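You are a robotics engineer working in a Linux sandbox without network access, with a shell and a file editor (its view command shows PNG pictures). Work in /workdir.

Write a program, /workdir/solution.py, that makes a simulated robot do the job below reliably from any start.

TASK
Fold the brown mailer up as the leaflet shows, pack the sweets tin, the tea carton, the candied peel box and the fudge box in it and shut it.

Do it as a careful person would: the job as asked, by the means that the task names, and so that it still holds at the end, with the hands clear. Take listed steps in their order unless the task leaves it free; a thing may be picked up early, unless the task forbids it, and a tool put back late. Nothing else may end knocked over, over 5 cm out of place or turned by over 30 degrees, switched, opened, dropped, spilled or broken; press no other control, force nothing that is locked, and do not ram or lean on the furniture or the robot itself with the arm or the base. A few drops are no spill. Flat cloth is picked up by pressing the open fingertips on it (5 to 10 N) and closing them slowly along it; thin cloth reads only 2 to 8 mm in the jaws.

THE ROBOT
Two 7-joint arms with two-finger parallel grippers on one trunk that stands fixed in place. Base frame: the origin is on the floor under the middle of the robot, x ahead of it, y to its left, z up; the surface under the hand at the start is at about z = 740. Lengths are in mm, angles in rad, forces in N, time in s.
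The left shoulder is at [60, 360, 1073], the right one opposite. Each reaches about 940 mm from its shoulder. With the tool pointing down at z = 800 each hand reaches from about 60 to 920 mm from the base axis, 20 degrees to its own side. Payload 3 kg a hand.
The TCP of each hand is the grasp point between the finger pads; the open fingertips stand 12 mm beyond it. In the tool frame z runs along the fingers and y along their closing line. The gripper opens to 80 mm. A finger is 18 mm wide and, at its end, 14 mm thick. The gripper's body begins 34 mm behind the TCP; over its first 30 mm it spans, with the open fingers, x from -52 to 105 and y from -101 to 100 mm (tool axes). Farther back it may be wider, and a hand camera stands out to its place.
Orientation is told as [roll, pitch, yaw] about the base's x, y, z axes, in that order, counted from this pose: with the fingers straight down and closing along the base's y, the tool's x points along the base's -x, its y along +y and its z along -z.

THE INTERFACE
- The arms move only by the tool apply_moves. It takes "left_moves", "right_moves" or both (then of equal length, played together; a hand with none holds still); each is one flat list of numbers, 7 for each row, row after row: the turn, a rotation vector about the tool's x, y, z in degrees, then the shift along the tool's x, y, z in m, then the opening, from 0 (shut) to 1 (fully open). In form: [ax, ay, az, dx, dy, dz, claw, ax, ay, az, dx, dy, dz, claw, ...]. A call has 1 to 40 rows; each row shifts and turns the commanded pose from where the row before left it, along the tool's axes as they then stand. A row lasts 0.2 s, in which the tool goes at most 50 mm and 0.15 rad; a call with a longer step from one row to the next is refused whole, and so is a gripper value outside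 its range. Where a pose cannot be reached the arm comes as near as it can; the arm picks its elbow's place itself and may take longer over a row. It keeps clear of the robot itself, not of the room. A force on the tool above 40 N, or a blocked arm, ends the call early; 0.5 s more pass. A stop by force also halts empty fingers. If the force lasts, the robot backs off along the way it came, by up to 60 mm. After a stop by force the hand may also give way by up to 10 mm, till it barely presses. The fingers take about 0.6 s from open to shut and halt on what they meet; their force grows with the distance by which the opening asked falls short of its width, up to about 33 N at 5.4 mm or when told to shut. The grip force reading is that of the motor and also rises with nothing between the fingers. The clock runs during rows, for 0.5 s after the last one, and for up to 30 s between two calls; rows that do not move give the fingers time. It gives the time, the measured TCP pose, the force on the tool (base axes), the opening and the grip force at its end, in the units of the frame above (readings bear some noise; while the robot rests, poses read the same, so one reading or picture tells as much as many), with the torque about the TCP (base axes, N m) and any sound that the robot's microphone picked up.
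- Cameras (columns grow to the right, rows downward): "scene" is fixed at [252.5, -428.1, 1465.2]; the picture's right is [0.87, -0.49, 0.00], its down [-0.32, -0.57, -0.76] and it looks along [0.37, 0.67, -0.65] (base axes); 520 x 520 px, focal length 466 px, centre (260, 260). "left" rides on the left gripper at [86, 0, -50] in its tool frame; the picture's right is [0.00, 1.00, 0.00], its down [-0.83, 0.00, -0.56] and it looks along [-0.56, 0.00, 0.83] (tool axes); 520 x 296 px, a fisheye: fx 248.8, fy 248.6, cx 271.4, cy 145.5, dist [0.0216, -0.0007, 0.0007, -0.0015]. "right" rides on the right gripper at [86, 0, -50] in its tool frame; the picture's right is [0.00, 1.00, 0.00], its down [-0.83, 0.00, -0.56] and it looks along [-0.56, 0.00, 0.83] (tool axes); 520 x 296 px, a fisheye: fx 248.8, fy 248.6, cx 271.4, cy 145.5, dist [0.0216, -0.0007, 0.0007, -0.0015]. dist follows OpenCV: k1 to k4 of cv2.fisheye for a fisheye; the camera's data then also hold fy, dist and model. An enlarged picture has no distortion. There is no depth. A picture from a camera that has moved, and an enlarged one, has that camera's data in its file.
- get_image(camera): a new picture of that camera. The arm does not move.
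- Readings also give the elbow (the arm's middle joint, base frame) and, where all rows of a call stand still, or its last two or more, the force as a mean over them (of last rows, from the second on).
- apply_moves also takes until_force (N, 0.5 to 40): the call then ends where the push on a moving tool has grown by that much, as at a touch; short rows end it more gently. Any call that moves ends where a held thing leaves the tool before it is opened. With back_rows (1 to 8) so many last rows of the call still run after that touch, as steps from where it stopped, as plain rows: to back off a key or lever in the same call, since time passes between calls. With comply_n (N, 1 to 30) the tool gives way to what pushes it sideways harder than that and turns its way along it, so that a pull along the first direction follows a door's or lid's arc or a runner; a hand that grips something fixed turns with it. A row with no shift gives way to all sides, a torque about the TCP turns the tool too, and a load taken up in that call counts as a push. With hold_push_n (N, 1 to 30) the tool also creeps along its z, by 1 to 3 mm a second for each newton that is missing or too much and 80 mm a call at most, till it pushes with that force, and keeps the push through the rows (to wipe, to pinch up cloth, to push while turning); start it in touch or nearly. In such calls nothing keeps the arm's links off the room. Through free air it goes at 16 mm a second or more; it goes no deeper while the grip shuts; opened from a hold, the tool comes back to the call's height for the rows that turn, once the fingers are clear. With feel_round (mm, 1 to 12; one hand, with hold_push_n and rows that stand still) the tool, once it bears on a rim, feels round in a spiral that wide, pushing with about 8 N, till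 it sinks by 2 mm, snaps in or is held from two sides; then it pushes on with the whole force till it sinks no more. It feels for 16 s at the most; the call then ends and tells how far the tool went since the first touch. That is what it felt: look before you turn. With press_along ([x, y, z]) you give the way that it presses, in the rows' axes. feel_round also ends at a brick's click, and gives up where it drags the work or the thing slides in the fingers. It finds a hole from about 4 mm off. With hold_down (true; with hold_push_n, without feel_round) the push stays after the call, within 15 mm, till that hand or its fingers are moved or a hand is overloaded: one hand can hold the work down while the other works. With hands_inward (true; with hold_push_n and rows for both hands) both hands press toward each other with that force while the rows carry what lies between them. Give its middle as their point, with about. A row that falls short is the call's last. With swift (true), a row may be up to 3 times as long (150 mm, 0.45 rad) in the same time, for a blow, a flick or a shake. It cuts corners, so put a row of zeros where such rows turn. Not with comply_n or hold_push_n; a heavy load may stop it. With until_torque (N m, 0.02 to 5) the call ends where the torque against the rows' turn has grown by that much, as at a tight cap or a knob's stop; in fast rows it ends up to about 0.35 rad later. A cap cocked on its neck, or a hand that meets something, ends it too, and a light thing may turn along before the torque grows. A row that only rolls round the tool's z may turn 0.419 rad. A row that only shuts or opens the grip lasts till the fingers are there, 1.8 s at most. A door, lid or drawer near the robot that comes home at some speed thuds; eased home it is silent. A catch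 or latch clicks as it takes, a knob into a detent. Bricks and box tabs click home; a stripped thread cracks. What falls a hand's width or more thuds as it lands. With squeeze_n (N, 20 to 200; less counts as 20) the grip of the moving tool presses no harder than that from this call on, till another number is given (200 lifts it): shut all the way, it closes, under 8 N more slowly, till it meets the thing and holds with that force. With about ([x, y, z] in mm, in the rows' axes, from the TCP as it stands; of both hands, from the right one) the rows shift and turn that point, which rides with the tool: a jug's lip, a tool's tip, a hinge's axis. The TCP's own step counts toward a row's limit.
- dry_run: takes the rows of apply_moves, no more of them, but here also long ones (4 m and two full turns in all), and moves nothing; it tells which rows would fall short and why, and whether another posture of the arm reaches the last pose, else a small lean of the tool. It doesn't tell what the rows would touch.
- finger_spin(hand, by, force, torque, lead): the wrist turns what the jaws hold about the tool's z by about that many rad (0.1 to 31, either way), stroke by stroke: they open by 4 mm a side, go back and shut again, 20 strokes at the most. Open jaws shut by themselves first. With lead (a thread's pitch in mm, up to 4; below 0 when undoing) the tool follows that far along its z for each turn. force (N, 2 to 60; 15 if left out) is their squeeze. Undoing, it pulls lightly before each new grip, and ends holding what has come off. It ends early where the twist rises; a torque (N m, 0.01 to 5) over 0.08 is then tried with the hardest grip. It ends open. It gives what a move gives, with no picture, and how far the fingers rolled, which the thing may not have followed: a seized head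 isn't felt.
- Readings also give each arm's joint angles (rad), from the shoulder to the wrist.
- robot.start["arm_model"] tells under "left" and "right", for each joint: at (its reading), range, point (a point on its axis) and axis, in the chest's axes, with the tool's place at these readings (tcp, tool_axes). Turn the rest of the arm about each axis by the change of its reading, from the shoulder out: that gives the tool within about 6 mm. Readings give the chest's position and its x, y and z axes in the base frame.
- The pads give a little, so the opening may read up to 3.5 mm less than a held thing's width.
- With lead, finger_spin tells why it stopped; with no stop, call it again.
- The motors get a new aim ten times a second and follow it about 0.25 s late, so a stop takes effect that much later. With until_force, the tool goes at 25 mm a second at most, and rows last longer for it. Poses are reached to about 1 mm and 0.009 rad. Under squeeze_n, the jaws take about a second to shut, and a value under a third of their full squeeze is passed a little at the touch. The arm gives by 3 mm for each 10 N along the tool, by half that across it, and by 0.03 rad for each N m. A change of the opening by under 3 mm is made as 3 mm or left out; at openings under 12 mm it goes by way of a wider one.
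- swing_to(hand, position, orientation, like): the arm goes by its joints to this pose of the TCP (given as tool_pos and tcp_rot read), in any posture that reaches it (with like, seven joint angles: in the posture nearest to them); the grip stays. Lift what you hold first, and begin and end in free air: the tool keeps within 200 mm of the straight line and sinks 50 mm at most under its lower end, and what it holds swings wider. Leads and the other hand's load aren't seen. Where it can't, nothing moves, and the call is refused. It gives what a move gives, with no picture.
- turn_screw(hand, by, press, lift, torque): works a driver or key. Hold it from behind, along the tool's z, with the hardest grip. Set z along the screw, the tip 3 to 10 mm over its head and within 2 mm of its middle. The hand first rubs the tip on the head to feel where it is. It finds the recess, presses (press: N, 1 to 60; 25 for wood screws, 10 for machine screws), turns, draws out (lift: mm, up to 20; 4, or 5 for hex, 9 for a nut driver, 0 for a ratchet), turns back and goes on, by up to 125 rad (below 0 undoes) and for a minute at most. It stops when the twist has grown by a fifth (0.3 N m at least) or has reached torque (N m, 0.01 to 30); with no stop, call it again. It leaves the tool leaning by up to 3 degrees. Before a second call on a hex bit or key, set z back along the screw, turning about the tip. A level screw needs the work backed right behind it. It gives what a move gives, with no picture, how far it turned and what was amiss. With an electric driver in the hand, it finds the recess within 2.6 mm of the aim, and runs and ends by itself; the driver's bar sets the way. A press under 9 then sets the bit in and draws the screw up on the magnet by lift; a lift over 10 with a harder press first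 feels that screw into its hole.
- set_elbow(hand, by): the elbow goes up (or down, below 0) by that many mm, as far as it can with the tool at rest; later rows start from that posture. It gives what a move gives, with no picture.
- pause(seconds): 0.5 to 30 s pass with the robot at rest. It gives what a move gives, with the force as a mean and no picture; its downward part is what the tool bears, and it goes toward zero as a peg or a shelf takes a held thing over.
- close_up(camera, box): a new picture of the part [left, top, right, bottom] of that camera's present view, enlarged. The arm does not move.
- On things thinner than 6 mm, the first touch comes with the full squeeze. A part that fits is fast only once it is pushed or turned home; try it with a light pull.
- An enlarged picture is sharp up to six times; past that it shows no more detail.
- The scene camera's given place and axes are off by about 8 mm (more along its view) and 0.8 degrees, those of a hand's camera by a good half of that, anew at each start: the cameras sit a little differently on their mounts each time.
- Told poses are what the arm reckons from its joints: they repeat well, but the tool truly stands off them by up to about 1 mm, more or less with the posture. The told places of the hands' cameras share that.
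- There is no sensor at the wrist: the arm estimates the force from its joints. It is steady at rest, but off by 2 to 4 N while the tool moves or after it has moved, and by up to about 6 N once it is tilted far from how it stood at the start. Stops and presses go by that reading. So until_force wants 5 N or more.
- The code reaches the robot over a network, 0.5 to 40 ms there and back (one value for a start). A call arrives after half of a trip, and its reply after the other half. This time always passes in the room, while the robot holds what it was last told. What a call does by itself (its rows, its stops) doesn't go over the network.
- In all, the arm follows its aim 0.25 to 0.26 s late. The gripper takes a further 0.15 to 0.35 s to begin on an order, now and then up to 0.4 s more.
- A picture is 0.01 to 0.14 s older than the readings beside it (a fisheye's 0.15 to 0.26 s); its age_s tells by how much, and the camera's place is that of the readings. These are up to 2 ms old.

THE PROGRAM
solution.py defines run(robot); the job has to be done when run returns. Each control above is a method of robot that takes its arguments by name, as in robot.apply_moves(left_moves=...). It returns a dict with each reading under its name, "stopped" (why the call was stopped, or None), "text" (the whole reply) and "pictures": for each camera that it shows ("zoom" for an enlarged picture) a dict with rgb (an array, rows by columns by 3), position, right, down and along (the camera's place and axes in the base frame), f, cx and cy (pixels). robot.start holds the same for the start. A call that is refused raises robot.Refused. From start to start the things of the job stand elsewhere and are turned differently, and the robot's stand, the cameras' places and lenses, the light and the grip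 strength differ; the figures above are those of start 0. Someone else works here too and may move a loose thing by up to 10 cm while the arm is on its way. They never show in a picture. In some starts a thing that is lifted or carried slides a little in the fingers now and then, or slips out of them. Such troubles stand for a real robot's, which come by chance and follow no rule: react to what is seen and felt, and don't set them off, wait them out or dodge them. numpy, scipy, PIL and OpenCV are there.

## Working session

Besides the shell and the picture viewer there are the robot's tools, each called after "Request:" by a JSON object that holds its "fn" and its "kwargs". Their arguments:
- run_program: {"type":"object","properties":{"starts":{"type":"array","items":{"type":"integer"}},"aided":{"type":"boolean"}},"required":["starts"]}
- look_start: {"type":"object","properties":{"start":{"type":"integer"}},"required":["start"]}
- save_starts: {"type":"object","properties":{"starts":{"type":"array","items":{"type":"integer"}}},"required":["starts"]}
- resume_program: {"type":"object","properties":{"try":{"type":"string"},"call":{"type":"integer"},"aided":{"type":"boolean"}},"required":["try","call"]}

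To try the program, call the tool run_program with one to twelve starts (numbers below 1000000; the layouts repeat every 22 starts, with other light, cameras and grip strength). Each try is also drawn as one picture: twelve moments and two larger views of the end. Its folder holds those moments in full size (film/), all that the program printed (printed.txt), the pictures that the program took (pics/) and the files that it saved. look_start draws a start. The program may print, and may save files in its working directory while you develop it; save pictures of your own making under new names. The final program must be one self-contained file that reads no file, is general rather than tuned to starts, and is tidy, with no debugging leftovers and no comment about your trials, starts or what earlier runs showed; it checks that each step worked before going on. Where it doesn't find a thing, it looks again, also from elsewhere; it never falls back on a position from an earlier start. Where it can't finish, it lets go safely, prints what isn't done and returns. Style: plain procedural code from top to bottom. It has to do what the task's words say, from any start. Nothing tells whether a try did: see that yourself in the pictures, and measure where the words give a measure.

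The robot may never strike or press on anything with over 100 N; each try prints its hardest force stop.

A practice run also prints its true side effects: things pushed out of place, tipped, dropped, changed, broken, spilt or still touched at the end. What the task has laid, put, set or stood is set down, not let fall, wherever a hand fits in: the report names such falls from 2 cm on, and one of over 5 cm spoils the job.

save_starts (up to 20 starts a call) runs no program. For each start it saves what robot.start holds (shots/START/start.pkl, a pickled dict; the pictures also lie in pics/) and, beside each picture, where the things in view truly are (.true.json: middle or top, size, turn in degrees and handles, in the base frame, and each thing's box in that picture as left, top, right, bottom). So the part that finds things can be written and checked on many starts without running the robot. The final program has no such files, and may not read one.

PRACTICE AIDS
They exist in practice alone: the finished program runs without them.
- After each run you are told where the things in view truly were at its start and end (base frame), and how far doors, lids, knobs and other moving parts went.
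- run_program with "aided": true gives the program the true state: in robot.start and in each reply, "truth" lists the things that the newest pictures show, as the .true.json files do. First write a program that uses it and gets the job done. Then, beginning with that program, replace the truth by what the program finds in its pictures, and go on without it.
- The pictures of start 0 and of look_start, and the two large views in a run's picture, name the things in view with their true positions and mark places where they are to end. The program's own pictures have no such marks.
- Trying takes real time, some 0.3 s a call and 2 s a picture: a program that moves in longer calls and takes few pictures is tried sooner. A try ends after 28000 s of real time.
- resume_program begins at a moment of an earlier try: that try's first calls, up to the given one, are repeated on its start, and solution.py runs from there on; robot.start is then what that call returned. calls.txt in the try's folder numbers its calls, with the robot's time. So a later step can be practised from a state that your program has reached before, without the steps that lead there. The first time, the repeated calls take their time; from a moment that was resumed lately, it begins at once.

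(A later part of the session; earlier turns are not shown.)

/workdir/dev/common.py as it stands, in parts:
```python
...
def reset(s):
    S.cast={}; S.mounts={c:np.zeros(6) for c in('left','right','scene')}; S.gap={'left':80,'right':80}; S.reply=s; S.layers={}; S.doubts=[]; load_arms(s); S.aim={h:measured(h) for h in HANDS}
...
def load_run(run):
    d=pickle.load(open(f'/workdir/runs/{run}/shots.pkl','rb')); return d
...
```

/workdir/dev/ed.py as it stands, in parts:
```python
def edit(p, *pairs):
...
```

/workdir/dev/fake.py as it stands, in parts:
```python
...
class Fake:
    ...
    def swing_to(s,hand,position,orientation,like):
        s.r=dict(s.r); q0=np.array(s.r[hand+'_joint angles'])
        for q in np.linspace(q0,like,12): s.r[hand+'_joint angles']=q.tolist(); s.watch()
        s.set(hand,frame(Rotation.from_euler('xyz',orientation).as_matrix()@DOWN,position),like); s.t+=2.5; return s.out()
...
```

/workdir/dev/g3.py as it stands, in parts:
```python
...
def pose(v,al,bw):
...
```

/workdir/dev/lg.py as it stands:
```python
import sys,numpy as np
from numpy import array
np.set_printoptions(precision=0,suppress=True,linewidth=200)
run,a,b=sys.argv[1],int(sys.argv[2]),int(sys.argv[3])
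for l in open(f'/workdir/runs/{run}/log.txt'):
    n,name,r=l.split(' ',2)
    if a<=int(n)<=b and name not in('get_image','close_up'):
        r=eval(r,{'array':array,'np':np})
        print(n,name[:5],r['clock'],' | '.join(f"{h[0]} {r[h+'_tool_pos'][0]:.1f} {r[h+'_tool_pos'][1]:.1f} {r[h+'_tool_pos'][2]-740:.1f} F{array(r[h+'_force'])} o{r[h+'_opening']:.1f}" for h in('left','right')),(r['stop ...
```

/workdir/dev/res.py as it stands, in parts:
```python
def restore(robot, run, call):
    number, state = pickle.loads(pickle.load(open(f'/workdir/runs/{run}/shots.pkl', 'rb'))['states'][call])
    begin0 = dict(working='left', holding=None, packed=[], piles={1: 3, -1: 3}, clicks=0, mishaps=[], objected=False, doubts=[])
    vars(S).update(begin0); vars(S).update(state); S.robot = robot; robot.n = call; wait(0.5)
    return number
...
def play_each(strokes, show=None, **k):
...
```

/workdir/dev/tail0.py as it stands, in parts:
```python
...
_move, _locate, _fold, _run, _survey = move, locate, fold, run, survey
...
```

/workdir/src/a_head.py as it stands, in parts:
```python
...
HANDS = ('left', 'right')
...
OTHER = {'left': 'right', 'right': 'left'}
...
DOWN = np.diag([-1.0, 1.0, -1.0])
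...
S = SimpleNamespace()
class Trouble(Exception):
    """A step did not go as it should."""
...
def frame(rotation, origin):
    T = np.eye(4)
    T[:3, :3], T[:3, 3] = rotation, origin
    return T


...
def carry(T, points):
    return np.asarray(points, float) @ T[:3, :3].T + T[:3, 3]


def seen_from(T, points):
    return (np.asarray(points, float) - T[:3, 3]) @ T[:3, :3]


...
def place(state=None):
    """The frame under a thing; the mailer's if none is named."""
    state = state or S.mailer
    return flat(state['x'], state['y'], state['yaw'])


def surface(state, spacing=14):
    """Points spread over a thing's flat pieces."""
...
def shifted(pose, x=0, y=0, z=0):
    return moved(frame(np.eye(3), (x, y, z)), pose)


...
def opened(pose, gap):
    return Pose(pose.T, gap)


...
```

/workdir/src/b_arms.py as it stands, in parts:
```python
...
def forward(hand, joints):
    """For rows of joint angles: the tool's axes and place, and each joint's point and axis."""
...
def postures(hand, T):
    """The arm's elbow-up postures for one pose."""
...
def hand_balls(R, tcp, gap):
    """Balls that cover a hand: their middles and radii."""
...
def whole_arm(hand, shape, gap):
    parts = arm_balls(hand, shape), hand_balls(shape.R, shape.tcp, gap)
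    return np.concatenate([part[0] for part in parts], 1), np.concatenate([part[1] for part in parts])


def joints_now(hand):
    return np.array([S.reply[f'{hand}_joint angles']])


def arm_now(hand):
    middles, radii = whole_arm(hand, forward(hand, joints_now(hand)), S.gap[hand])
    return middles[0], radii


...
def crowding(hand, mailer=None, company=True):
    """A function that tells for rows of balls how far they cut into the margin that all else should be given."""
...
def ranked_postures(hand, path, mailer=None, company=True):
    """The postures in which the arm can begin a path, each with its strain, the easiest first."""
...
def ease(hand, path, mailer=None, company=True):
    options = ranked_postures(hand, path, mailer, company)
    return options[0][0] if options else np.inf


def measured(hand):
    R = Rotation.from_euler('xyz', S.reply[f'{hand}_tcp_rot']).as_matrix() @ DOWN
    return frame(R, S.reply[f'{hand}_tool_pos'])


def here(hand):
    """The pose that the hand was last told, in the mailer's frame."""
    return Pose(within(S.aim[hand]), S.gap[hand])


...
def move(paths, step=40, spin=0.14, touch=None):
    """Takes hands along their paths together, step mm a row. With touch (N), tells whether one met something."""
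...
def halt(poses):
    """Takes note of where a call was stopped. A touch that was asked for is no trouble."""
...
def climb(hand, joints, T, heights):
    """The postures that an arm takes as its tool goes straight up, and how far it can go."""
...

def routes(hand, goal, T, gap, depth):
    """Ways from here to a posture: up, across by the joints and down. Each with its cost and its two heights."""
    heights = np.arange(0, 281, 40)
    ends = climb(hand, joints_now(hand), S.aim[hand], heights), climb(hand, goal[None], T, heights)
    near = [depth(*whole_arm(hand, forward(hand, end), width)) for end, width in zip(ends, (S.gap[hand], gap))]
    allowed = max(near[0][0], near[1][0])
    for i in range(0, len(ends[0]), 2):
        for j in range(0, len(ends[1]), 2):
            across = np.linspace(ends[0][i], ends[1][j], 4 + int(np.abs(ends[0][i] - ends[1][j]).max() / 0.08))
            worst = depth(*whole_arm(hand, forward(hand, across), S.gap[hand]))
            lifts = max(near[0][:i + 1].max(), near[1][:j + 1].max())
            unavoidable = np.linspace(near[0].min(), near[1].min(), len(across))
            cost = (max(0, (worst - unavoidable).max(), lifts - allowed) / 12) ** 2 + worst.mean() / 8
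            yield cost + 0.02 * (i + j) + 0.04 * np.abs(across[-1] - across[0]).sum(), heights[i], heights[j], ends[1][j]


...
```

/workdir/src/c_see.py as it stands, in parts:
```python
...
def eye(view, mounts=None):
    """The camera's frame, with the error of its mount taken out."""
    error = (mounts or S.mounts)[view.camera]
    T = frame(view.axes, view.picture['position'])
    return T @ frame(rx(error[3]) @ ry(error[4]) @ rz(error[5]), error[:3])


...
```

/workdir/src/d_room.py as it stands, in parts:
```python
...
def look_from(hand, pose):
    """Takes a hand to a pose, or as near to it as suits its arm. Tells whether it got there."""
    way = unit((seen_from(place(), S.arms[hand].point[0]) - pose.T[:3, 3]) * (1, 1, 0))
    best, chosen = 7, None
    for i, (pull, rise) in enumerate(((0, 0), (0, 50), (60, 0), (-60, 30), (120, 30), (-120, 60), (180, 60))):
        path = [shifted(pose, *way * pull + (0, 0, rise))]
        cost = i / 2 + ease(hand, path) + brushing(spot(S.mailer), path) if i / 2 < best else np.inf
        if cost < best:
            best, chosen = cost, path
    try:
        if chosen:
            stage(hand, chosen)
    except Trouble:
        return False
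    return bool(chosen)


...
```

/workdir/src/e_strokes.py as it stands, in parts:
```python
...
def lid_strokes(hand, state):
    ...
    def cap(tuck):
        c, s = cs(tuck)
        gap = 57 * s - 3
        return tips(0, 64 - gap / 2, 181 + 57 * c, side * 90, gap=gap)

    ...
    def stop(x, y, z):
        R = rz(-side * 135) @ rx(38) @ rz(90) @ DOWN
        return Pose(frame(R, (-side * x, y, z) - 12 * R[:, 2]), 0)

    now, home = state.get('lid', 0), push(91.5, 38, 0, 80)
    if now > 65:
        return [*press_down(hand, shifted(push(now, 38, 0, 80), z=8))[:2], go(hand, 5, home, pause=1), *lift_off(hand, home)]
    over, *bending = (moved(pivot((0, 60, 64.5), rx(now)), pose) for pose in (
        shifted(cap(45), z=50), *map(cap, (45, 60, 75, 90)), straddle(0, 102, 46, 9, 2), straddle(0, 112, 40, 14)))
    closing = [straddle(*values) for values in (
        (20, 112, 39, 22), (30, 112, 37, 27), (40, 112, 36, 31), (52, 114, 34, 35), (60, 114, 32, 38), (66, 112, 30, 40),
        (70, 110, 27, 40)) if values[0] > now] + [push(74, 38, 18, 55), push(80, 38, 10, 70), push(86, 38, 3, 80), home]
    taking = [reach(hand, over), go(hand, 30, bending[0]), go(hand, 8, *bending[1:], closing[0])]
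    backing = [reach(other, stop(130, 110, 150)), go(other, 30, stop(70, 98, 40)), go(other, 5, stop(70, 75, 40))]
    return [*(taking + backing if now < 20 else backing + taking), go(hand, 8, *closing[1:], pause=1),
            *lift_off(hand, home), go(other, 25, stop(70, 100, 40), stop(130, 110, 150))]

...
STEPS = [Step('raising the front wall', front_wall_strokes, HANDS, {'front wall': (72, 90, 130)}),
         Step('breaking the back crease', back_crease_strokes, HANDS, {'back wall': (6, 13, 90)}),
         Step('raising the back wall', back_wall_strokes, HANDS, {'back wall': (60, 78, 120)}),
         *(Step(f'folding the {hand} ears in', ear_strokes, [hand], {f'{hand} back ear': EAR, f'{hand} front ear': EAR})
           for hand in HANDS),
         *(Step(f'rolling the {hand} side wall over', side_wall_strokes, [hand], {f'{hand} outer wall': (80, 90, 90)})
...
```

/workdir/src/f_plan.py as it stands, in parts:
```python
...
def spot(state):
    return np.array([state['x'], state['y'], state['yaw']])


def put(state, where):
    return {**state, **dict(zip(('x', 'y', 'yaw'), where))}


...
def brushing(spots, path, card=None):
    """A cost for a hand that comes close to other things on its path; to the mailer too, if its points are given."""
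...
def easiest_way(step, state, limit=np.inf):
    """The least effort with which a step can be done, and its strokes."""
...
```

View /workdir/pics/a.png

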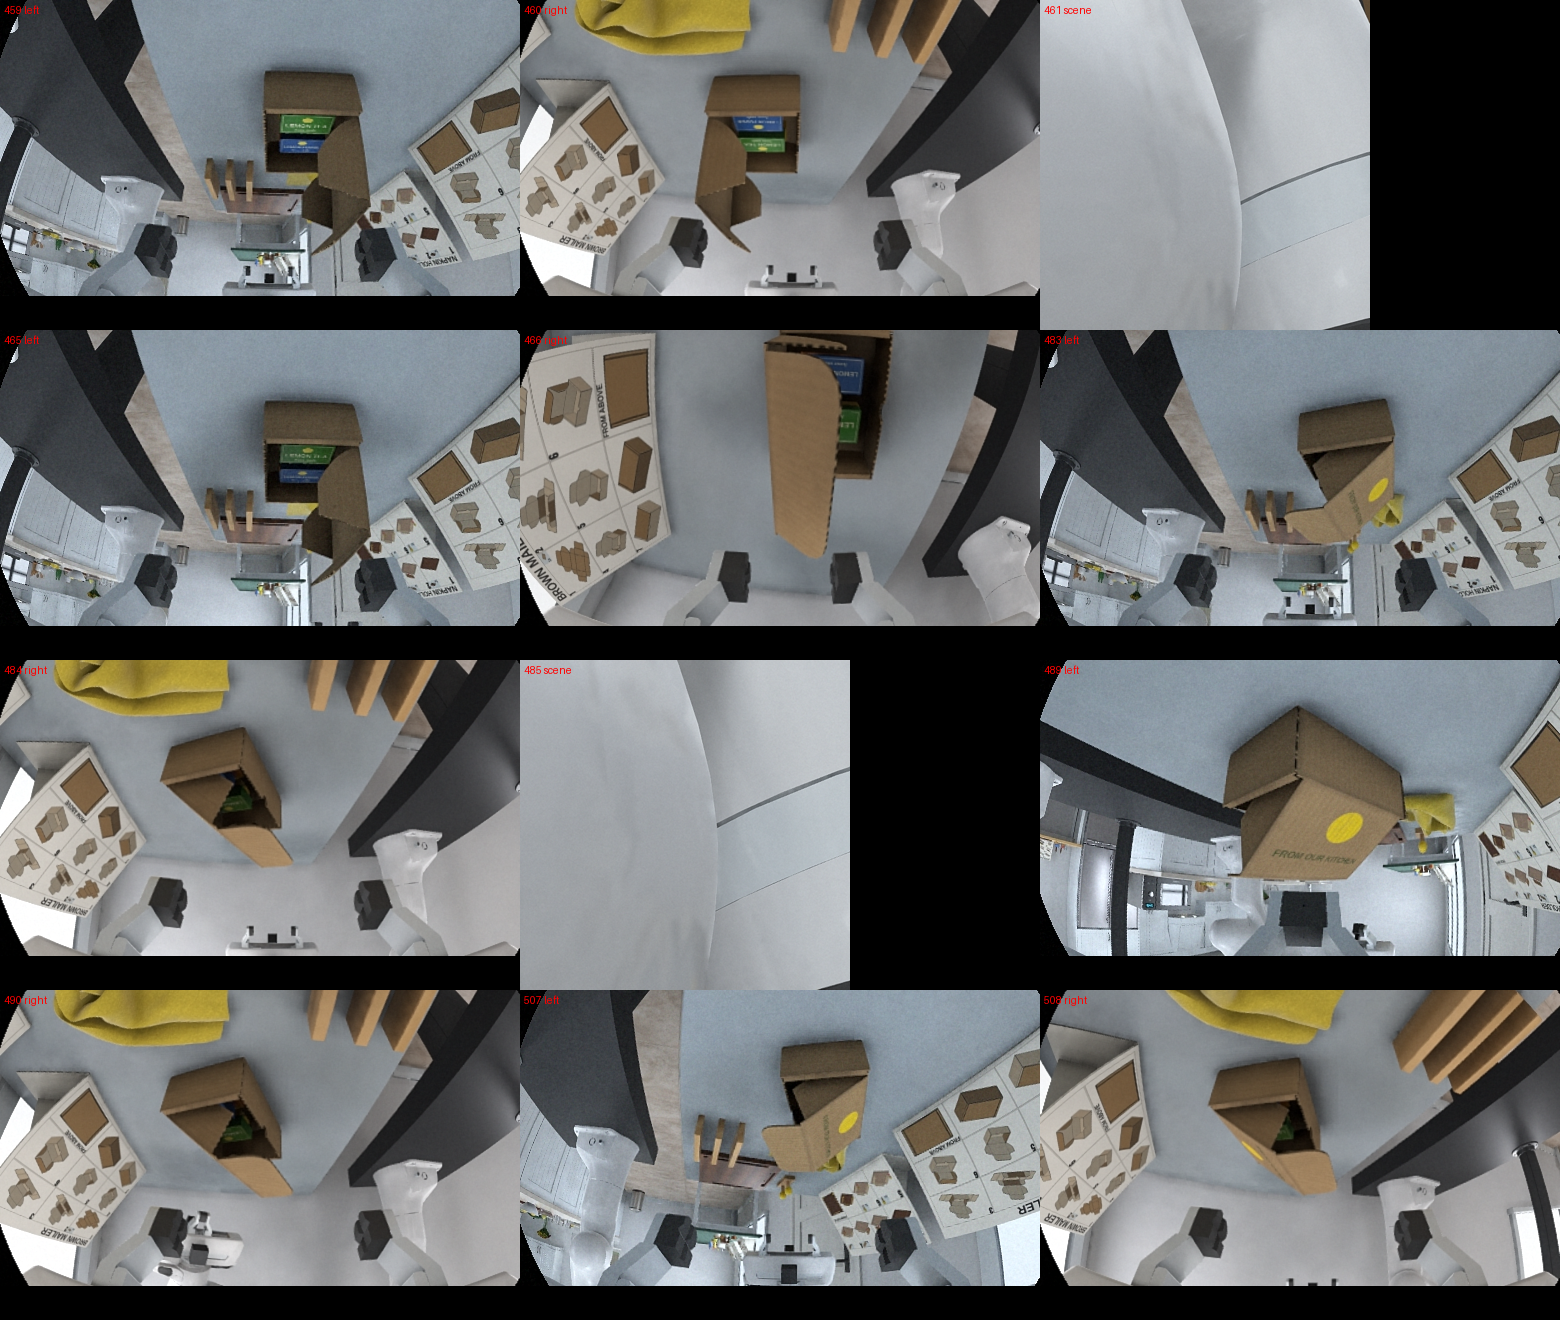

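```bash
cd /workdir; python3 dev/lg.py 101_start31 600 640 | grep -v pause; python3 dev/lg.py 102_start34 571 645 | grep -v pause;  python3 dev/lg.py 102_start38 612 680 | grep -v pause; for r in 101_start31:600 102_start34:571 102_start38:612; do grep -A7 "^3 \[${r#*:}" runs/${r%:*}/looks.txt | sed 's/fw=.*low=90//;s/lwt.*riw=100//'; done
```

```text
601 apply 1017.8 l 403.9 360.1 320.7 F[-0.  1. -1.] o79.6 | r 457.9 -87.6 241.0 F[-2.  0. -0.] o79.9  
602 swing 1020.2 l 517.4 142.7 281.1 F[-1. -0. -0.] o79.6 | r 457.8 -87.8 241.1 F[-2. -0. -1.] o79.9  
603 apply 1022.1 l 517.4 142.9 281.1 F[-1. -0. -0.] o37.8 | r 457.9 -87.7 241.0 F[-2.  0. -1.] o79.9  
607 apply 1024.2 l 521.3 142.8 231.8 F[ 1. -0. -0.] o37.8 | r 457.7 -87.6 241.1 F[-2.  0. -0.] o79.9  
608 apply 1027.3 l 498.6 141.9 164.3 F[-2. -2.  5.] o38.9 | r 457.9 -87.8 241.0 F[-1.  0. -1.] o79.9  
609 swing 1029.8 l 498.4 141.7 163.6 F[-2. -2.  5.] o38.9 | r 609.7 10.5 239.5 F[ 0.  1. -1.] o79.9  
610 apply 1031.8 l 498.0 141.7 163.4 F[-2. -3.  5.] o38.9 | r 609.8 10.5 160.0 F[-1.  0. -1.] o0.0  
611 apply 1033.3 l 498.1 142.0 162.2 F[-0. -2.  1.] o38.9 | r 596.8 69.6 51.2 F[ 0. -1.  3.] o0.0  
612 apply 1034.8 l 498.9 143.1 163.2 F[-1.  0.  5.] o38.9 | r 573.5 68.5 48.7 F[ 3. -3. -1.] o0.0  
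613 apply 1036.8 l 477.0 142.2 148.5 F[ 0. -2.  3.] o38.9 | r 572.5 69.0 49.1 F[-0.  0. -1.] o0.0 stopped in row 8 (left hand):  
614 apply 1038.2 l 461.9 141.1 205.5 F[ 1. -0. -1.] o38.9 | r 572.4 69.1 49.3 F[-1.  0. -1.] o0.0  
615 apply 1039.5 l 462.0 141.1 205.4 F[ 0. -1. -1.] o38.9 | r 599.4 44.2 97.6 F[-1.  0. -1.] o0.0  
616 apply 1041.1 l 461.9 141.1 205.5 F[ 1. -1. -1.] o38.9 | r 599.2 44.0 256.8 F[-1. -1. -1.] o0.0  
617 swing 1043.5 l 461.7 141.0 205.6 F[ 1. -1. -1.] o38.9 | r 447.5 -85.4 320.6 F[-0.  0. -0.] o0.0  
618 apply 1045.2 l 461.6 141.1 205.6 F[ 0. -1. -0.] o38.9 | r 446.7 -84.7 241.1 F[-1.  1.  0.] o79.9  
619 apply 1046.4 l 462.8 141.5 285.0 F[-0. -1. -1.] o38.9 | r 447.0 -84.9 240.9 F[-0.  1.  0.] o79.9  
620 swing 1048.9 l 431.9 365.2 240.4 F[ 0. -0.  0.] o38.9 | r 446.9 -84.9 241.0 F[-1. -0. -0.] o79.9  
621 apply 1050.2 l 432.0 365.3 240.4 F[ 0. -0.  0.] o79.9 | r 446.9 -84.9 241.0 F[-1.  0. -0.] o79.9  
626 swing 1071.4 l 545.1 287.0 159.3 F[-0. -0.  0.] o79.9 | r 447.0 -85.1 240.9 F[ 0. -0.  1.] o79.9  
627 apply 1072.9 l 545.0 287.2 159.5 F[-0. -0.  0.] o0.0 | r 446.8 -84.9 241.0 F[ 0. -0.  0.] o79.9  
631 apply 1075.6 l 536.8 226.5 49.0 F[ 0. -1.  0.] o0.0 | r 446.8 -85.0 241.0 F[ 0. -0.  0.] o79.9  
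632 apply 1077.1 l 513.6 225.7 49.6 F[ 1. -2.  1.] o0.0 | r 446.9 -84.9 240.9 F[ 0.  0. -0.] o79.9  
633 swing 1080.8 l 513.3 225.8 49.7 F[ 1. -2.  1.] o0.0 | r 353.6 141.6 230.3 F[-1. -1. -1.] o79.9  
634 apply 1082.3 l 513.4 225.8 49.6 F[ 1. -2.  0.] o0.0 | r 353.3 141.7 230.0 F[-0. -1. -1.] o37.1  
635 apply 1083.2 l 513.3 225.7 49.7 F[ 1. -2.  1.] o0.0 | r 384.2 142.7 189.9 F[-0.  0.  0.] o37.1  
636 apply 1086.7 l 513.4 225.8 49.6 F[ 1. -1.  1.] o0.0 | r 422.3 145.4 137.9 F[-2. -1.  2.] o39.6  
637 apply 1090.2 l 513.3 225.9 49.7 F[ 0. -2.  1.] o0.0 | r 380.0 143.0 76.7 F[-1.  1.  1.] o79.9  
639 apply 1092.9 l 513.5 225.8 49.5 F[ 0. -2.  1.] o0.0 | r 380.8 142.7 155.7 F[-0. -0. -1.] o79.9  
640 apply 1094.8 l 544.4 287.5 159.7 F[-0. -1.  0.] o0.0 | r 380.5 143.0 155.5 F[-0.  1. -1.] o79.9  
572 swing 1036.7 l 610.3 -86.0 241.2 F[-0.  0.  1.] o80.0 | r 383.6 -452.9 270.8 F[-0.  0.  0.] o79.6  
573 apply 1038.3 l 610.4 -86.1 241.1 F[-0.  0.  1.] o80.0 | r 383.3 -453.5 510.6 F[-0. -0. -0.] o79.6  
574 swing 1041.9 l 610.3 -86.0 241.2 F[-0. -0.  2.] o80.0 | r 403.2 -321.5 193.9 F[1. 0. 0.] o79.6  
575 apply 1043.6 l 610.3 -86.2 241.2 F[-0. -2.  1.] o80.0 | r 403.7 -322.1 113.5 F[-2.  1. -0.] o34.4  
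579 apply 1051.4 l 610.4 -85.9 241.2 F[-1. -1.  2.] o80.0 | r 379.5 -301.9 164.3 F[-1.  0. -1.] o34.4  
580 swing 1053.8 l 427.3 -118.6 480.8 F[-0. -0.  0.] o80.0 | r 379.5 -302.0 164.2 F[-1.  0. -0.] o34.4  
581 apply 1054.8 l 426.8 -118.0 455.9 F[-0.  0.  0.] o80.0 | r 379.5 -301.9 164.2 F[-1.  0. -0.] o34.4  
582 swing 1056.1 l 427.3 -118.2 455.7 F[ 1. -0.  0.] o80.0 | r 387.5 -304.4 162.3 F[-1. -1. -1.] o34.4 stopped (left hand): the arm w 
583 apply 1057.2 l 427.6 -117.7 535.4 F[-0.  0. -0.] o80.0 | r 387.3 -304.0 162.3 F[-2. -1. -1.] o34.4  
584 swing 1058.8 l 427.1 -118.1 480.6 F[0. 2. 1.] o80.0 | r 387.3 -303.9 162.4 F[-2. -0. -1.] o34.4  
585 apply 1059.7 l 426.9 -118.1 456.0 F[ 0. -0.  0.] o80.0 | r 387.2 -303.9 162.4 F[-2. -1. -1.] o34.4  
586 swing 1064.3 l 427.3 -118.3 455.7 F[-1. -0. -0.] o80.0 | r 510.8 -561.3 320.7 F[1. 1. 1.] o34.4  
587 apply 1066.2 l 427.1 -118.0 455.7 F[-1.  0.  0.] o80.0 | r 510.4 -561.0 241.4 F[ 0. -1.  2.] o80.0  
592 swing 1088.4 l 427.2 -118.1 455.6 F[ 1. -1.  0.] o80.0 | r 379.9 -360.2 332.3 F[ 1. -0.  0.] o80.0  
593 swing 1090.8 l 499.8 -228.2 113.3 F[0. 0. 0.] o80.0 | r 380.4 -360.2 332.3 F[0. 0. 1.] o80.0  
594 apply 1092.3 l 499.5 -228.4 113.3 F[0. 0. 0.] o33.6 | r 380.3 -360.1 332.3 F[ 0. -0.  1.] o80.0  
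598 apply 1094.8 l 517.3 -258.2 58.2 F[-0. -1. -0.] o33.6 | r 380.4 -360.3 332.2 F[-0. -0.  1.] o80.0  
599 apply 1096.2 l 517.2 -258.1 58.3 F[-1. -1. -0.] o9.1 | r 380.3 -360.1 332.3 F[ 0. -0.  1.] o80.0  
600 apply 1099.3 l 594.5 -104.9 58.4 F[ 0. -1.  1.] o9.3 | r 380.4 -360.1 332.3 F[ 0. -0.  1.] o80.0  
601 apply 1101.2 l 569.1 -80.5 113.0 F[ 1. -0.  0.] o30.2 | r 380.5 -360.2 332.1 F[ 0. -1.  1.] o80.0  
602 swing 1104.4 l 568.6 -81.6 113.3 F[-0.  0. -0.] o30.2 | r 404.0 -351.7 240.7 F[-0.  0.  1.] o80.0  
603 apply 1106.1 l 568.8 -81.0 274.0 F[ 2. -1. -1.] o30.2 | r 404.1 -351.7 240.7 F[0. 0. 0.] o80.0  
604 swing 1109.8 l 484.6 120.1 300.8 F[-0. -1.  1.] o30.2 | r 404.1 -351.5 240.8 F[-0.  0.  1.] o80.0  
605 apply 1111.1 l 484.8 120.0 300.8 F[-0. -1.  1.] o80.0 | r 404.1 -351.6 240.8 F[-0.  0.  0.] o80.0  
610 swing 1115.7 l 569.5 -209.1 279.0 F[0. 0. 0.] o80.0 | r 404.1 -351.6 240.9 F[ 0. -0.  1.] o80.0  
611 apply 1117.0 l 569.7 -208.9 279.0 F[0. 0. 0.] o37.8 | r 404.1 -351.6 240.8 F[ 0. -0.  1.] o80.0  
615 apply 1119.2 l 574.2 -214.0 229.6 F[-1. -0. -1.] o37.8 | r 404.0 -351.5 240.9 F[ 0. -0.  1.] o80.0  
616 apply 1122.1 l 566.0 -206.4 165.3 F[-2.  0.  6.] o39.5 | r 404.0 -351.6 240.9 F[-0. -0.  1.] o80.0  
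617 swing 1124.9 l 566.0 -206.4 165.0 F[-2.  1.  6.] o39.5 | r 550.9 -377.5 159.3 F[ 0. -0.  1.] o80.0  
618 apply 1126.5 l 565.9 -206.3 164.9 F[-2.  1.  5.] o39.5 | r 550.6 -377.2 159.6 F[0. 0. 1.] o0.0  
619 apply 1128.0 l 566.0 -205.8 162.6 F[-0. -0.  3.] o39.5 | r 583.6 -325.4 50.2 F[ 1. -3.  6.] o0.0  
620 apply 1129.5 l 566.7 -205.6 164.4 F[1. 2. 5.] o39.5 | r 566.1 -310.7 49.4 F[ 1. -3.  0.] o0.0  
621 apply 1132.0 l 545.0 -186.0 146.6 F[0. 1. 4.] o39.5 | r 566.1 -309.4 50.0 F[0. 0. 1.] o0.0 stopped in row 10 (left hand): 
622 apply 1133.3 l 530.3 -171.8 201.1 F[-0.  0.  0.] o39.5 | r 566.3 -309.6 49.8 F[1. 0. 1.] o0.0  
623 apply 1134.7 l 530.4 -171.9 201.5 F[-0. -1. -0.] o39.5 | r 566.6 -346.3 97.0 F[0. 0. 0.] o0.0  
624 swing 1137.9 l 530.3 -172.1 201.4 F[-0. -1.  0.] o39.5 | r 403.6 -356.8 240.3 F[ 0.  0. -0.] o0.0  
625 apply 1139.6 l 530.4 -172.1 201.4 F[-1. -1.  0.] o39.5 | r 403.7 -356.8 240.3 F[ 0. -0. -0.] o79.6  
626 apply 1140.8 l 531.1 -172.0 281.9 F[ 0.  0. -1.] o39.5 | r 404.0 -356.6 240.4 F[ 0. -0.  0.] o79.6  
627 swing 1143.1 l 486.4 115.1 301.2 F[-2.  0.  1.] o39.5 | r 404.3 -356.3 240.6 F[ 0. -0.  0.] o79.6  
628 apply 1144.9 l 486.5 115.1 301.4 F[-2.  0.  1.] o79.6 | r 404.2 -356.5 240.6 F[ 0. -0.  0.] o79.6  
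633 swing 1165.3 l 486.6 115.3 301.3 F[-1. -0.  2.] o79.6 | r 521.9 -341.1 159.4 F[ 1. -0.  1.] o79.6  
634 apply 1167.2 l 486.5 115.2 301.3 F[-2. -0.  2.] o79.6 | r 521.9 -340.9 159.4 F[ 1. -1.  1.] o0.0  
638 apply 1169.9 l 486.3 115.4 301.4 F[-2.  0.  1.] o79.6 | r 553.6 -288.4 49.4 F[0. 0. 1.] o0.0  
639 apply 1171.4 l 486.7 114.9 301.2 F[-1.  0.  2.] o79.6 | r 536.3 -272.9 49.6 F[ 1. -1.  0.] o0.0  
640 swing 1174.2 l 472.9 -112.5 236.7 F[-0. -0. -2.] o79.6 | r 536.4 -273.0 49.5 F[ 1. -0.  0.] o0.0  
641 apply 1175.5 l 472.0 -112.2 236.9 F[ 0.  0. -1.] o37.2 | r 536.4 -272.9 49.5 F[ 1. -0.  0.] o0.0  
642 apply 1176.4 l 492.8 -131.4 195.9 F[-1. -0.  0.] o37.2 | r 536.1 -272.8 49.7 F[ 0. -1. -0.] o0.0  
643 apply 1179.7 l 516.6 -152.8 138.0 F[-2.  3.  2.] o39.7 | r 536.4 -273.0 49.6 F[ 1. -1.  0.] o0.0  
644 apply 1183.2 l 486.0 -124.7 76.7 F[ 2. -0.  1.] o80.0 | r 536.4 -272.9 49.5 F[ 1. -1. -1.] o0.0  
613 swing 1125.3 l 616.6 -76.0 240.9 F[-3.  1. -2.] o80.1 | r 348.5 -438.1 290.6 F[ 1. -0.  0.] o79.5  
614 apply 1127.0 l 616.6 -75.9 241.0 F[-2. -0. -2.] o80.1 | r 348.2 -438.2 530.4 F[ 1. -0. -1.] o79.5  
615 swing 1131.3 l 616.5 -75.9 241.0 F[-1. -0. -2.] o80.1 | r 422.2 -323.2 193.8 F[2. 1. 2.] o79.5  
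616 apply 1133.2 l 616.5 -75.9 241.0 F[-1. -0. -1.] o80.1 | r 421.6 -323.1 113.1 F[-0. -1.  2.] o33.6  
620 apply 1140.2 l 616.7 -75.9 240.8 F[-1. -0. -1.] o80.1 | r 396.4 -305.5 163.8 F[ 2. -1. -2.] o33.6  
621 apply 1141.4 l 617.1 -75.9 320.5 F[-1.  0. -1.] o80.1 | r 396.5 -305.3 163.9 F[ 2. -0. -2.] o33.6  
622 swing 1143.7 l 427.8 -132.9 480.3 F[-1.  1. -1.] o80.1 | r 396.3 -305.4 164.0 F[1. 2. 0.] o33.6  
623 apply 1144.6 l 427.8 -133.3 475.2 F[-2. -0. -2.] o80.1 | r 396.3 -305.3 164.0 F[1. 2. 0.] o33.6  
624 swing 1149.3 l 428.0 -133.3 475.2 F[-1. -0. -1.] o80.1 | r 506.8 -576.8 240.6 F[2. 0. 1.] o33.6  
625 apply 1151.3 l 427.8 -133.3 475.3 F[-1. -0. -1.] o80.1 | r 506.8 -576.9 240.8 F[2. 0. 1.] o80.1  
626 swing 1153.3 l 428.2 -133.4 240.9 F[-2.  0.  0.] o80.1 | r 506.7 -577.0 240.8 F[ 1. -1.  2.] o80.1  
631 swing 1172.2 l 428.0 -133.4 240.8 F[-3. -2. -1.] o80.1 | r 323.3 -500.1 290.0 F[ 1.  1. -0.] o80.1  
632 swing 1175.0 l 520.5 -253.0 113.3 F[-1. -1.  0.] o80.1 | r 323.4 -500.3 290.4 F[ 1.  0. -1.] o80.1  
633 apply 1176.3 l 520.6 -253.1 113.3 F[-1. -0. -1.] o33.6 | r 323.4 -500.2 290.4 F[ 1.  0. -1.] o80.1  
637 apply 1178.7 l 542.5 -279.5 58.1 F[-0.  1. -1.] o33.6 | r 323.4 -500.2 290.4 F[ 1.  0. -1.] o80.1  
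638 apply 1180.2 l 542.6 -279.7 57.9 F[-0.  1. -1.] o9.3 | r 323.4 -500.2 290.4 F[ 1.  0. -1.] o80.1  
639 apply 1183.3 l 431.0 -274.3 58.4 F[-3.  1.  0.] o9.0 | r 323.4 -500.1 290.4 F[ 1. -1. -1.] o80.1  
640 apply 1185.3 l 399.7 -286.7 113.2 F[-2.  1. -2.] o30.0 | r 323.5 -500.2 290.4 F[ 1. -1. -1.] o80.1  
641 swing 1190.0 l 413.0 -139.0 241.2 F[-0. -1. -0.] o30.0 | r 323.4 -500.1 290.5 F[ 1. -1.  1.] o80.1  
642 apply 1191.8 l 413.1 -139.4 241.1 F[-1. -1. -0.] o80.1 | r 323.4 -500.2 290.4 F[ 1. -1.  1.] o80.1  
643 swing 1194.2 l 413.2 -139.3 241.1 F[ 0. -1. -1.] o80.1 | r 487.7 -584.2 241.0 F[ 0. -2.  2.] o80.1  
648 swing 1211.2 l 412.8 -139.2 241.2 F[-1. -1. -1.] o80.1 | r 483.3 -349.2 269.9 F[ 4. -1.  1.] o80.1  
649 apply 1212.8 l 413.1 -139.4 241.1 F[-1. -1. -1.] o80.1 | r 483.9 -349.3 270.3 F[ 2. -1. -0.] o36.9  
653 apply 1214.9 l 413.0 -139.3 241.1 F[-1. -1. -2.] o80.1 | r 497.4 -343.6 222.5 F[ 1. -1.  1.] o36.9  
654 apply 1217.8 l 413.0 -139.4 241.1 F[-1. -1. -1.] o80.1 | r 506.8 -340.2 162.2 F[ 0. -1.  2.] o39.3  
655 swing 1219.8 l 556.6 -175.4 159.7 F[-2. -0. -1.] o80.1 | r 506.6 -340.3 162.0 F[-1. -2.  2.] o39.3  
656 apply 1221.4 l 556.6 -174.9 159.8 F[-2. -0. -1.] o0.0 | r 506.5 -340.4 162.0 F[-0. -1.  2.] o39.3  
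657 apply 1222.9 l 566.4 -235.9 49.7 F[-2.  1. -1.] o0.0 | r 506.5 -340.3 162.1 F[-1. -1.  3.] o39.3  
658 apply 1224.4 l 549.1 -242.9 52.1 F[3. 4. 2.] o0.0 | r 506.6 -341.1 162.2 F[-0. -4.  3.] o39.3  
659 apply 1228.4 l 550.4 -241.5 51.0 F[-1.  0. -1.] o0.0 | r 464.8 -357.6 99.9 F[-0. -1.  2.] o63.0 stopped in row 18 (right hand) 
660 apply 1229.7 l 549.1 -242.9 51.0 F[-1.  2. -2.] o0.0 | r 465.3 -357.8 100.5 F[ 0. -1.  1.] o78.9  
661 apply 1231.3 l 549.6 -242.5 50.8 F[ 1.  1. -3.] o0.0 | r 444.9 -363.9 156.9 F[ 2.  0. -0.] o78.9  
662 apply 1232.6 l 562.8 -209.3 98.3 F[-3.  1. -1.] o0.0 | r 445.2 -364.3 157.2 F[2. 0. 0.] o78.9  
663 swing 1234.9 l 414.7 -139.9 241.0 F[-2.  0. -2.] o0.0 | r 445.0 -364.2 157.3 F[ 1. -0.  0.] o78.9  
664 apply 1236.4 l 414.8 -139.8 240.9 F[-1.  1. -2.] o80.1 | r 445.1 -364.3 157.3 F[1. 0. 0.] o78.9  
665 swing 1240.9 l 414.5 -139.7 241.0 F[-1.  1. -1.] o80.1 | r 489.1 -583.8 480.8 F[-0. -1. -1.] o78.9  
666 apply 1242.6 l 414.4 -139.4 241.1 F[-1.  1. -2.] o80.1 | r 488.5 -583.7 242.1 F[-0. -1.  2.] o78.9  
671 swing 1264.3 l 552.8 -183.7 159.6 F[-3. -0. -2.] o80.1 | r 489.2 -583.8 241.3 F[ 1. -1.  1.] o78.9  
672 apply 1266.2 l 553.4 -183.5 159.6 F[-2. -1. -2.] o0.0 | r 489.1 -583.7 241.3 F[ 1. -1.  1.] o78.9  
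676 apply 1269.0 l 574.4 -241.4 49.9 F[-2.  0. -2.] o0.0 | r 489.0 -583.7 241.3 F[ 1. -1.  1.] o78.9  
677 apply 1270.5 l 554.1 -253.2 50.1 F[-2.  0. -3.] o0.0 | r 489.1 -583.7 241.3 F[ 1. -1.  0.] o78.9  
678 swing 1273.9 l 553.9 -253.4 49.9 F[-1. -1. -2.] o0.0 | r 461.3 -396.6 238.6 F[ 2. -2. -0.] o78.9  
679 apply 1275.2 l 554.0 -253.2 49.9 F[-1. -1. -2.] o0.0 | r 461.4 -396.6 238.3 F[ 2. -0.  0.] o36.9  
680 apply 1276.1 l 554.0 -253.1 50.0 F[-2.  0. -2.] o0.0 | r 484.8 -383.1 197.3 F[ 2. -1.  2.] o36.9  
3 [600 t=1016] q0.63 (489.9,141.8,-88.1)   lw=101 rw=99 t=57 c0  | off 1.2,-0.2,-0.1 rwt!90 riw!89
2 [606 t=1023] q0.70 (491.4,143.7,-88.7)   lw=102 rw=98 t=55 c0  | off -0.6,1.4,-0.7 rwt!90 riw!89
3 [625 t=1051] q0.66 (437.7,145.8,-86.8)   lw=100 rw=99 t=75 c0  | off 0.2,-0.3,0.2 rwt!90 riw!89
2 [630 t=1074] q0.71 (437.9,146.8,-87.0)   lw=99 rw=99 t=75 c0  | off -0.8,-0.1,-0.0 rwt!90
3 [649 t=1105] q0.68 (435.2,145.3,-85.2)   lw=100 rw=99 t=89 c0  | off -0.4,-0.8,-0.2 rwt!90 riw!89
3 [571 t=1032] q0.70 (514.6,-298.8,-129.5)   lw=96 rw=89 t=45 c0  | off 1.7,0.8,-0.5
2 [578 t=1045] q0.70 (455.8,-333.9,-152.2)   lw=95 rw=92 t=45 c0  | off 3.3,1.5,-0.2 t!86
3 [591 t=1067] q0.59 (459.0,-334.4,-149.7)   lw=95 rw=92 t=58 c0  | off 1.5,0.7,1.3 t!50
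2 [597 t=1093] q0.63 (460.6,-335.9,-151.7)   lw=97 rw=92 t=51 c0  | off 0.9,2.9,-0.7
3 [609 t=1112] q0.69 (559.8,-199.9,-133.5)   lw=95 rw=93 t=51 c0  | off 2.2,1.8,-0.5
2 [614 t=1118] q0.70 (560.0,-198.7,-134.0)   lw=96 rw=92 t=50 c0  | off 1.2,1.2,-1.0
3 [632 t=1146] q0.76 (528.2,-163.3,-132.5)   lw=94 rw=88 t=66 c0  | off 1.6,1.8,0.5
2 [637 t=1168] q0.66 (527.9,-160.6,-132.4)   lw=93 rw=92 t=67 c0  | off -0.3,-0.3,0.6
3 [612 t=1121] q0.61 (530.8,-290.3,-124.4)   lw=91 rw=96 t=43 c0  | off 0.1,-1.4,-0.4
2 [619 t=1134] q0.45 (477.4,-365.0,-132.7)   lw=91 rw=96 t=43 c0  | off -0.3,0.3,0.3 t!98 l!46
3 [630 t=1154] q0.47 (496.6,-363.8,-141.0)   lw=90 rw=95 t=39 c0  | off 0.9,-1.0,0.0 l!19
2 [636 t=1177] q0.55 (498.0,-365.9,-140.9)   lw=89 rw=94 t=39 c0  | off 1.2,1.4,0.1
3 [647 t=1195] q0.49 (498.4,-343.6,-68.6)   lw=91 rw=94 t=40 c0  | off -1.6,-0.1,0.4
2 [652 t=1214] q0.66 (498.5,-345.6,-68.8)   lw=92 rw=97 t=41 c0  | off 0.4,-0.7,0.2
3 [670 t=1244] q0.60 (524.3,-358.8,-59.0)   lw=93 rw=92 t=55 c0  | off -1.4,-0.0,0.0
2 [675 t=1267] q0.54 (524.5,-360.9,-58.8)   lw=93 rw=91 t=56 c0  | off 0.5,-0.8,0.2
```

```bash
cd /workdir; for r in 102_start25:396:419 100_start22:380:470 100_start24:380:470 100_start27:380:500; do IFS=: read a b c <<<$r; echo $a; n=$(grep -o -- '--11@[0-9]*' runs/$a/printed.txt | cut -d@ -f2); python3 dev/lg.py $a $((n+5)) $((n+16)) | grep apply | head -7; done
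cat > dev/q7.py <<'E'
import sys; args=sys.argv[1:]; sys.argv=sys.argv[:1]
exec(open('/workdir/dev/common.py').read())
from numpy import array
run,n,hand=args[0],int(args[1]),args[2]
d=load_run(run); reset(d['start']); k=max(k for k in d['states'] if k<n); vars(S).update(pickle.loads(d['states'][k])[1]); S.doubts=[]
L={int(l.split(' ',2)[0]):eval(l.split(' ',2)[2],{'array':array,'np':np}) for l in open(f'/workdir/runs/{run}/log.txt')}
S.mailer=[s for s in d['shots'] if s['n']>n][0]['mailer']
a,b=(np.array(L[i][hand+'_joint angles']) for i in (n-1,n)); print(a,b,L[n]['clock']-L[n-1]['clock'])
S.reply=L[n]; card=cKDTree(surface(S.mailer)); sh=forward(hand,np.linspace(a,b,16)); m,r=whole_arm(hand,sh,80); g=card.query(m)[0]-r
o,ro=arm_now(OTHER[hand]); og=(np.linalg.norm(m[:,:,None]-o,axis=-1)-ro-r[:,None]).min((1,2))
for i in range(16): print(seen_from(place(),sh.tcp[i]).round(),g[i].min().round(),g[i].argmin(),'other',og[i].round())
E
python3 dev/q7.py 102_start34 574 right; python3 dev/q7.py 102_start38 615 right
```

```text
102_start25
402 apply 686.1 l 549.8 233.7 232.3 F[0. 1. 1.] o37.0 | r 421.1 23.1 240.6 F[-1.  1. -1.] o79.6  
403 apply 689.2 l 521.6 237.4 163.5 F[2. 2. 5.] o39.9 | r 421.2 23.1 240.6 F[-1.  1.  0.] o79.6  
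405 apply 693.5 l 521.6 237.2 163.0 F[2. 2. 4.] o39.8 | r 609.7 89.9 159.5 F[-0.  1.  0.] o0.0  
406 apply 695.1 l 521.1 237.0 162.4 F[1. 1. 4.] o39.8 | r 605.6 151.1 49.8 F[0. 1. 1.] o0.0  
407 apply 696.6 l 521.2 237.0 162.4 F[2. 1. 3.] o39.8 | r 582.5 153.8 50.4 F[0. 0. 1.] o0.0  
408 apply 701.4 l 455.9 245.1 76.2 F[-0.  2.  2.] o79.6 | r 582.4 153.9 50.1 F[0. 1. 1.] o0.0  
410 apply 704.0 l 455.2 245.0 155.6 F[ 0.  2. -1.] o79.6 | r 582.6 153.9 49.9 F[0. 1. 1.] o0.0  
100_start22
397 apply 688.9 l 515.8 342.5 241.4 F[ 0. -0.  2.] o79.7 | r 529.8 93.3 232.9 F[-1. -0. -0.] o37.7  
398 apply 692.3 l 515.8 342.6 241.3 F[1. 1. 2.] o79.7 | r 502.2 104.4 162.7 F[2. 0. 3.] o40.3  
400 apply 697.6 l 652.0 187.0 159.1 F[-0. -2.  0.] o0.0 | r 501.5 104.4 162.9 F[-1. -1.  3.] o40.3  
401 apply 699.1 l 618.1 137.0 49.5 F[ 1. -1.  3.] o0.0 | r 501.4 104.4 162.9 F[-0. -1.  3.] o40.3  
402 apply 700.7 l 597.1 145.7 49.6 F[2. 1. 0.] o0.0 | r 501.4 104.4 162.9 F[ 0. -1.  2.] o40.3  
403 apply 705.4 l 596.7 145.9 49.9 F[ 1. -0. -1.] o0.0 | r 441.4 130.8 77.0 F[-1. -2.  3.] o79.8  
405 apply 708.1 l 596.7 145.9 49.8 F[1. 1. 1.] o0.0 | r 441.4 130.2 155.9 F[0. 0. 0.] o79.8  
100_start24
418 apply 693.9 l 443.7 246.7 240.8 F[-1.  0.  1.] o79.9 | r 535.7 19.9 232.8 F[-0.  2.  1.] o37.0  
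419 apply 697.2 l 443.6 246.6 240.8 F[-0.  0.  1.] o79.9 | r 503.4 20.8 164.0 F[-1.  2.  5.] o40.3  
421 apply 701.8 l 610.6 154.9 159.8 F[-2. -0.  0.] o0.0 | r 503.4 20.6 162.8 F[-0.  1.  4.] o40.3  
422 apply 703.3 l 598.9 95.1 49.8 F[-2.  0.  2.] o0.0 | r 503.2 20.6 162.7 F[0. 2. 3.] o40.3  
423 apply 704.8 l 574.7 95.3 49.6 F[-2. -1.  0.] o0.0 | r 503.2 20.6 162.7 F[0. 1. 3.] o40.3  
424 apply 709.5 l 574.7 95.1 49.4 F[-1. -0.  1.] o0.0 | r 437.3 21.2 76.6 F[0. 0. 5.] o79.9  
426 apply 712.1 l 574.7 95.1 49.4 F[-0. -1.  1.] o0.0 | r 436.9 20.8 155.9 F[1. 1. 1.] o79.9  
100_start27
449 apply 762.9 l 483.9 360.6 240.9 F[1. 2. 1.] o80.0 | r 524.2 117.7 233.7 F[-1.  1.  0.] o37.4  
450 apply 766.3 l 484.1 360.6 240.8 F[1. 1. 1.] o80.0 | r 491.2 126.4 162.9 F[2. 2. 4.] o39.5  
452 apply 770.6 l 628.4 230.1 159.4 F[-1.  2.  3.] o0.0 | r 491.0 126.2 162.6 F[1. 1. 3.] o39.5  
453 apply 772.2 l 601.7 174.5 49.7 F[-0.  2.  3.] o0.0 | r 491.0 126.2 162.5 F[0. 0. 4.] o39.5  
454 apply 773.7 l 579.7 181.1 50.0 F[ 2. -0.  3.] o0.0 | r 490.9 126.2 162.6 F[0. 0. 3.] o39.4  
455 apply 778.5 l 579.0 181.2 49.7 F[0. 1. 2.] o0.0 | r 426.7 142.6 76.4 F[-2.  0.  2.] o79.8  
457 apply 781.2 l 579.2 181.2 49.6 F[1. 1. 2.] o0.0 | r 428.2 142.4 155.2 F[ 2.  0. -0.] o80.0  
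[-1.19 -0.84  0.39  2.31  0.72  1.75 -1.78] [-1.07 -0.3   1.6   2.6   2.52 -0.41 -1.34] 3.6000000000001364
[203.  -3. 510.] 315.0 9 other 269.0
[166.  30. 498.] 288.0 11 other 270.0
[132.  57. 485.] 262.0 11 other 271.0
[100.  79. 471.] 241.0 11 other 272.0
[ 72.  97. 456.] 225.0 11 other 273.0
[ 49. 110. 438.] 210.0 23 other 256.0
[ 31. 118. 419.] 179.0 23 other 237.0
[ 18. 121. 396.] 147.0 23 other 222.0
[ 11. 119. 371.] 113.0 23 other 207.0
[  9. 110. 343.] 80.0 23 other 186.0
[ 11.  96. 314.] 50.0 23 other 170.0
[ 19.  75. 285.] 34.0 23 other 153.0
[ 31.  47. 257.] 39.0 11 other 139.0
[ 47.  13. 231.] 9.0 11 other 130.0
[ 66. -27. 210.] 31.0 11 other 126.0
[ 89. -71. 194.] 73.0 11 other 128.0
[-1.1  -0.9   0.28  2.31  0.66  1.83 -1.79] [-1.12 -0.25  1.64  2.6   2.38 -0.38 -1.29] 4.2999999999999545
[225. -67. 530.] 342.0 9 other 285.0
[192. -27. 516.] 317.0 9 other 284.0
[159.   8. 501.] 288.0 11 other 284.0
[129.  37. 485.] 258.0 11 other 283.0
[101.  61. 466.] 232.0 11 other 284.0
[ 78.  80. 445.] 211.0 11 other 268.0
[ 59.  93. 423.] 189.0 23 other 248.0
[ 45. 101. 397.] 154.0 23 other 232.0
[ 36. 103. 370.] 119.0 23 other 218.0
[ 31.  98. 341.] 86.0 23 other 197.0
[ 31.  86. 312.] 57.0 23 other 179.0
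[ 36.  68. 282.] 44.0 23 other 161.0
[ 44.  42. 254.] 31.0 11 other 147.0
[ 56.  10. 229.] 8.0 11 other 137.0
[ 71. -28. 208.] 36.0 11 other 131.0
[ 89. -71. 193.] 76.0 11 other 132.0
```

```bash
cd /workdir; cat > /tmp/e.py <<'E'
import sys; sys.path.insert(0,'dev'); from ed import edit
edit('src/b_arms.py',(("def routes(",None),'''def detours(hand, start, end):
    """Postures by which an arm can go round something: part of the way there, raised and turned at the shoulder."""
    low, high = S.arms[hand].range.T
    vias = [start + part * (end - start) + (turned, -raised, 0, 0, 0, 0, 0)
            for part, turned, raised in product((0.3, 0.65, 1), (-0.35, 0, 0.35), (0.15, 0.35))]
    return [via for via in vias if (np.minimum(via - low, high - via) > 0.1).all()]


def routes(hand, goal, T, gap, depth):
    """Ways from here to a posture: up, across by the joints and down. Each with its cost, heights and postures."""
    heights = np.arange(0, 281, 40)
    ends = climb(hand, joints_now(hand), S.aim[hand], heights), climb(hand, goal[None], T, heights)
    near = [depth(*whole_arm(hand, forward(hand, end), width)) for end, width in zip(ends, (S.gap[hand], gap))]

    def rated(i, j, *via):
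        stops = [ends[0][i], *via, ends[1][j]]
        across = np.vstack([np.linspace(a, b, 4 + int(np.abs(a - b).max() / 0.08)) for a, b in zip(stops, stops[1:])])
        worst = depth(*whole_arm(hand, forward(hand, across), S.gap[hand]))
        lifts = max(near[0][:i + 1].max(), near[1][:j + 1].max()) - max(near[0][0], near[1][0])
        excess = max(0, lifts, (worst - np.linspace(near[0].min(), near[1].min(), len(across))).max())
        length = 0.02 * (i + j) + 0.04 * np.abs(np.diff(stops, axis=0)).sum() + len(via) / 2
        return (excess / 8) ** 2 + worst.mean() / 8 + length, heights[i], heights[j], stops[1:]

    pairs = list(product(range(0, len(ends[0]), 2), range(0, len(ends[1]), 2)))
    found = [rated(i, j) for i, j in pairs]
    cost, i, j = min((route[0], *pair) for route, pair in zip(found, pairs))
    return found + [rated(i, j, via) for via in detours(hand, ends[0][i], ends[1][j]) if cost > 1.5]


def swing(hand, joints, T=None):
    """Takes an arm by its joints to a posture, with the tool exactly at T if that is given."""
    if T is None:
        shape = forward(hand, joints[None])
        T = frame(shape.R[0], shape.tcp[0])
    S.reply = S.robot.swing_to(hand=hand, position=T[:3, 3].tolist(), like=joints.tolist(),
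                               orientation=Rotation.from_matrix(T[:3, :3] @ DOWN).as_euler('xyz').tolist())
    S.aim[hand] = T
    if S.reply['stopped']:
        halt({})


def stage(hand, path, company=True, limit=12):
    """Brings a hand to the beginning of a path, in the posture that suits the whole of it."""
    T, depth, refused = place() @ path[0].T, crowding(hand), []
    goals = [goal for goal in ranked_postures(hand, path, None, company)[:6] if goal[0] < limit]
    for _ in range(4):
        options = [(cost + route[0], *route[1:]) for cost, joints in goals
                   for route in routes(hand, joints, T, path[0].gap, depth)
                   if not any(np.allclose(route[-1][0], posture) for posture in refused)]
        cost, rise, drop, stops = min(options, key=lambda option: option[0], default=(np.inf, 0, 0, []))
        if cost > limit + 8:
            break
        if rise:
            move({hand: [shifted(here(hand), z=rise)]}, 48)
        try:
            for joints in stops[:-1]:
                swing(hand, joints)
            swing(hand, stops[-1], frame(np.eye(3), (0, 0, drop)) @ T)
        except S.robot.Refused:
            refused += stops
            continue
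        if drop or S.gap[hand] != path[0].gap:
            move({hand: [opened(here(hand), path[0].gap), path[0]]}, 48)
        return
    raise Trouble(f'the {hand} hand has no clear way to its next place')


'''))
edit('src/d_room.py',("""    best, chosen = 7, None
""","""    best, chosen, depth = 7, None, crowding(hand)
"""),("""        cost = i / 2 + ease(hand, path) + brushing(spot(S.mailer), path) if i / 2 < best else np.inf
""","""        T = place() @ path[0].T
        cost = i / 2 + (depth(*hand_balls(T[:3, :3], T[:3, 3], pose.gap)) / 15) ** 2
        cost += ease(hand, path) + brushing(spot(S.mailer), path) if cost < best else 0
"""))
edit('src/e_strokes.py',("gap = 57 * s - 3","gap = 57 * s - 12"),("shifted(cap(45), z=50), *map(cap, (45, 60, 75, 90))","shifted(cap(32), z=45), *map(cap, (32, 45, 60, 75, 90))"))
E
python3 /tmp/e.py
cat > dev/s_lid.py <<'E'

def single(strokes):
    out = []
    for s_ in strokes:
        (hand, path), = s_.paths.items()
        out += [s_] if not s_.step or s_.step > 8 else [s_._replace(paths={hand: [p]}, pause=0) for p in path]
    return out
def main(robot):
    if robot.start['clock'] < 1: return _run(robot)
    restore(robot, '102_start25', 396)
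    S.aim = {h: measured(h) for h in HANDS}; S.gap = dict(left=80, right=80)
    DY = 3
    S.mailer = put(S.mailer, (*carry(place(), (0, DY, 0))[:2], S.mailer['yaw']))
    try: play_each(single(easiest_way(STEPS[11], S.mailer)[1]), only=['wing', 'lid', 'tuck', 'front wall'])
    except Trouble as t: print(t)
E
./mk.sh tail0 res s_lid; (timeout 3000 python3 dev/fake.py 16 0 13 > /tmp/fake.txt 2>&1 &)
```

```text
(no output)
```

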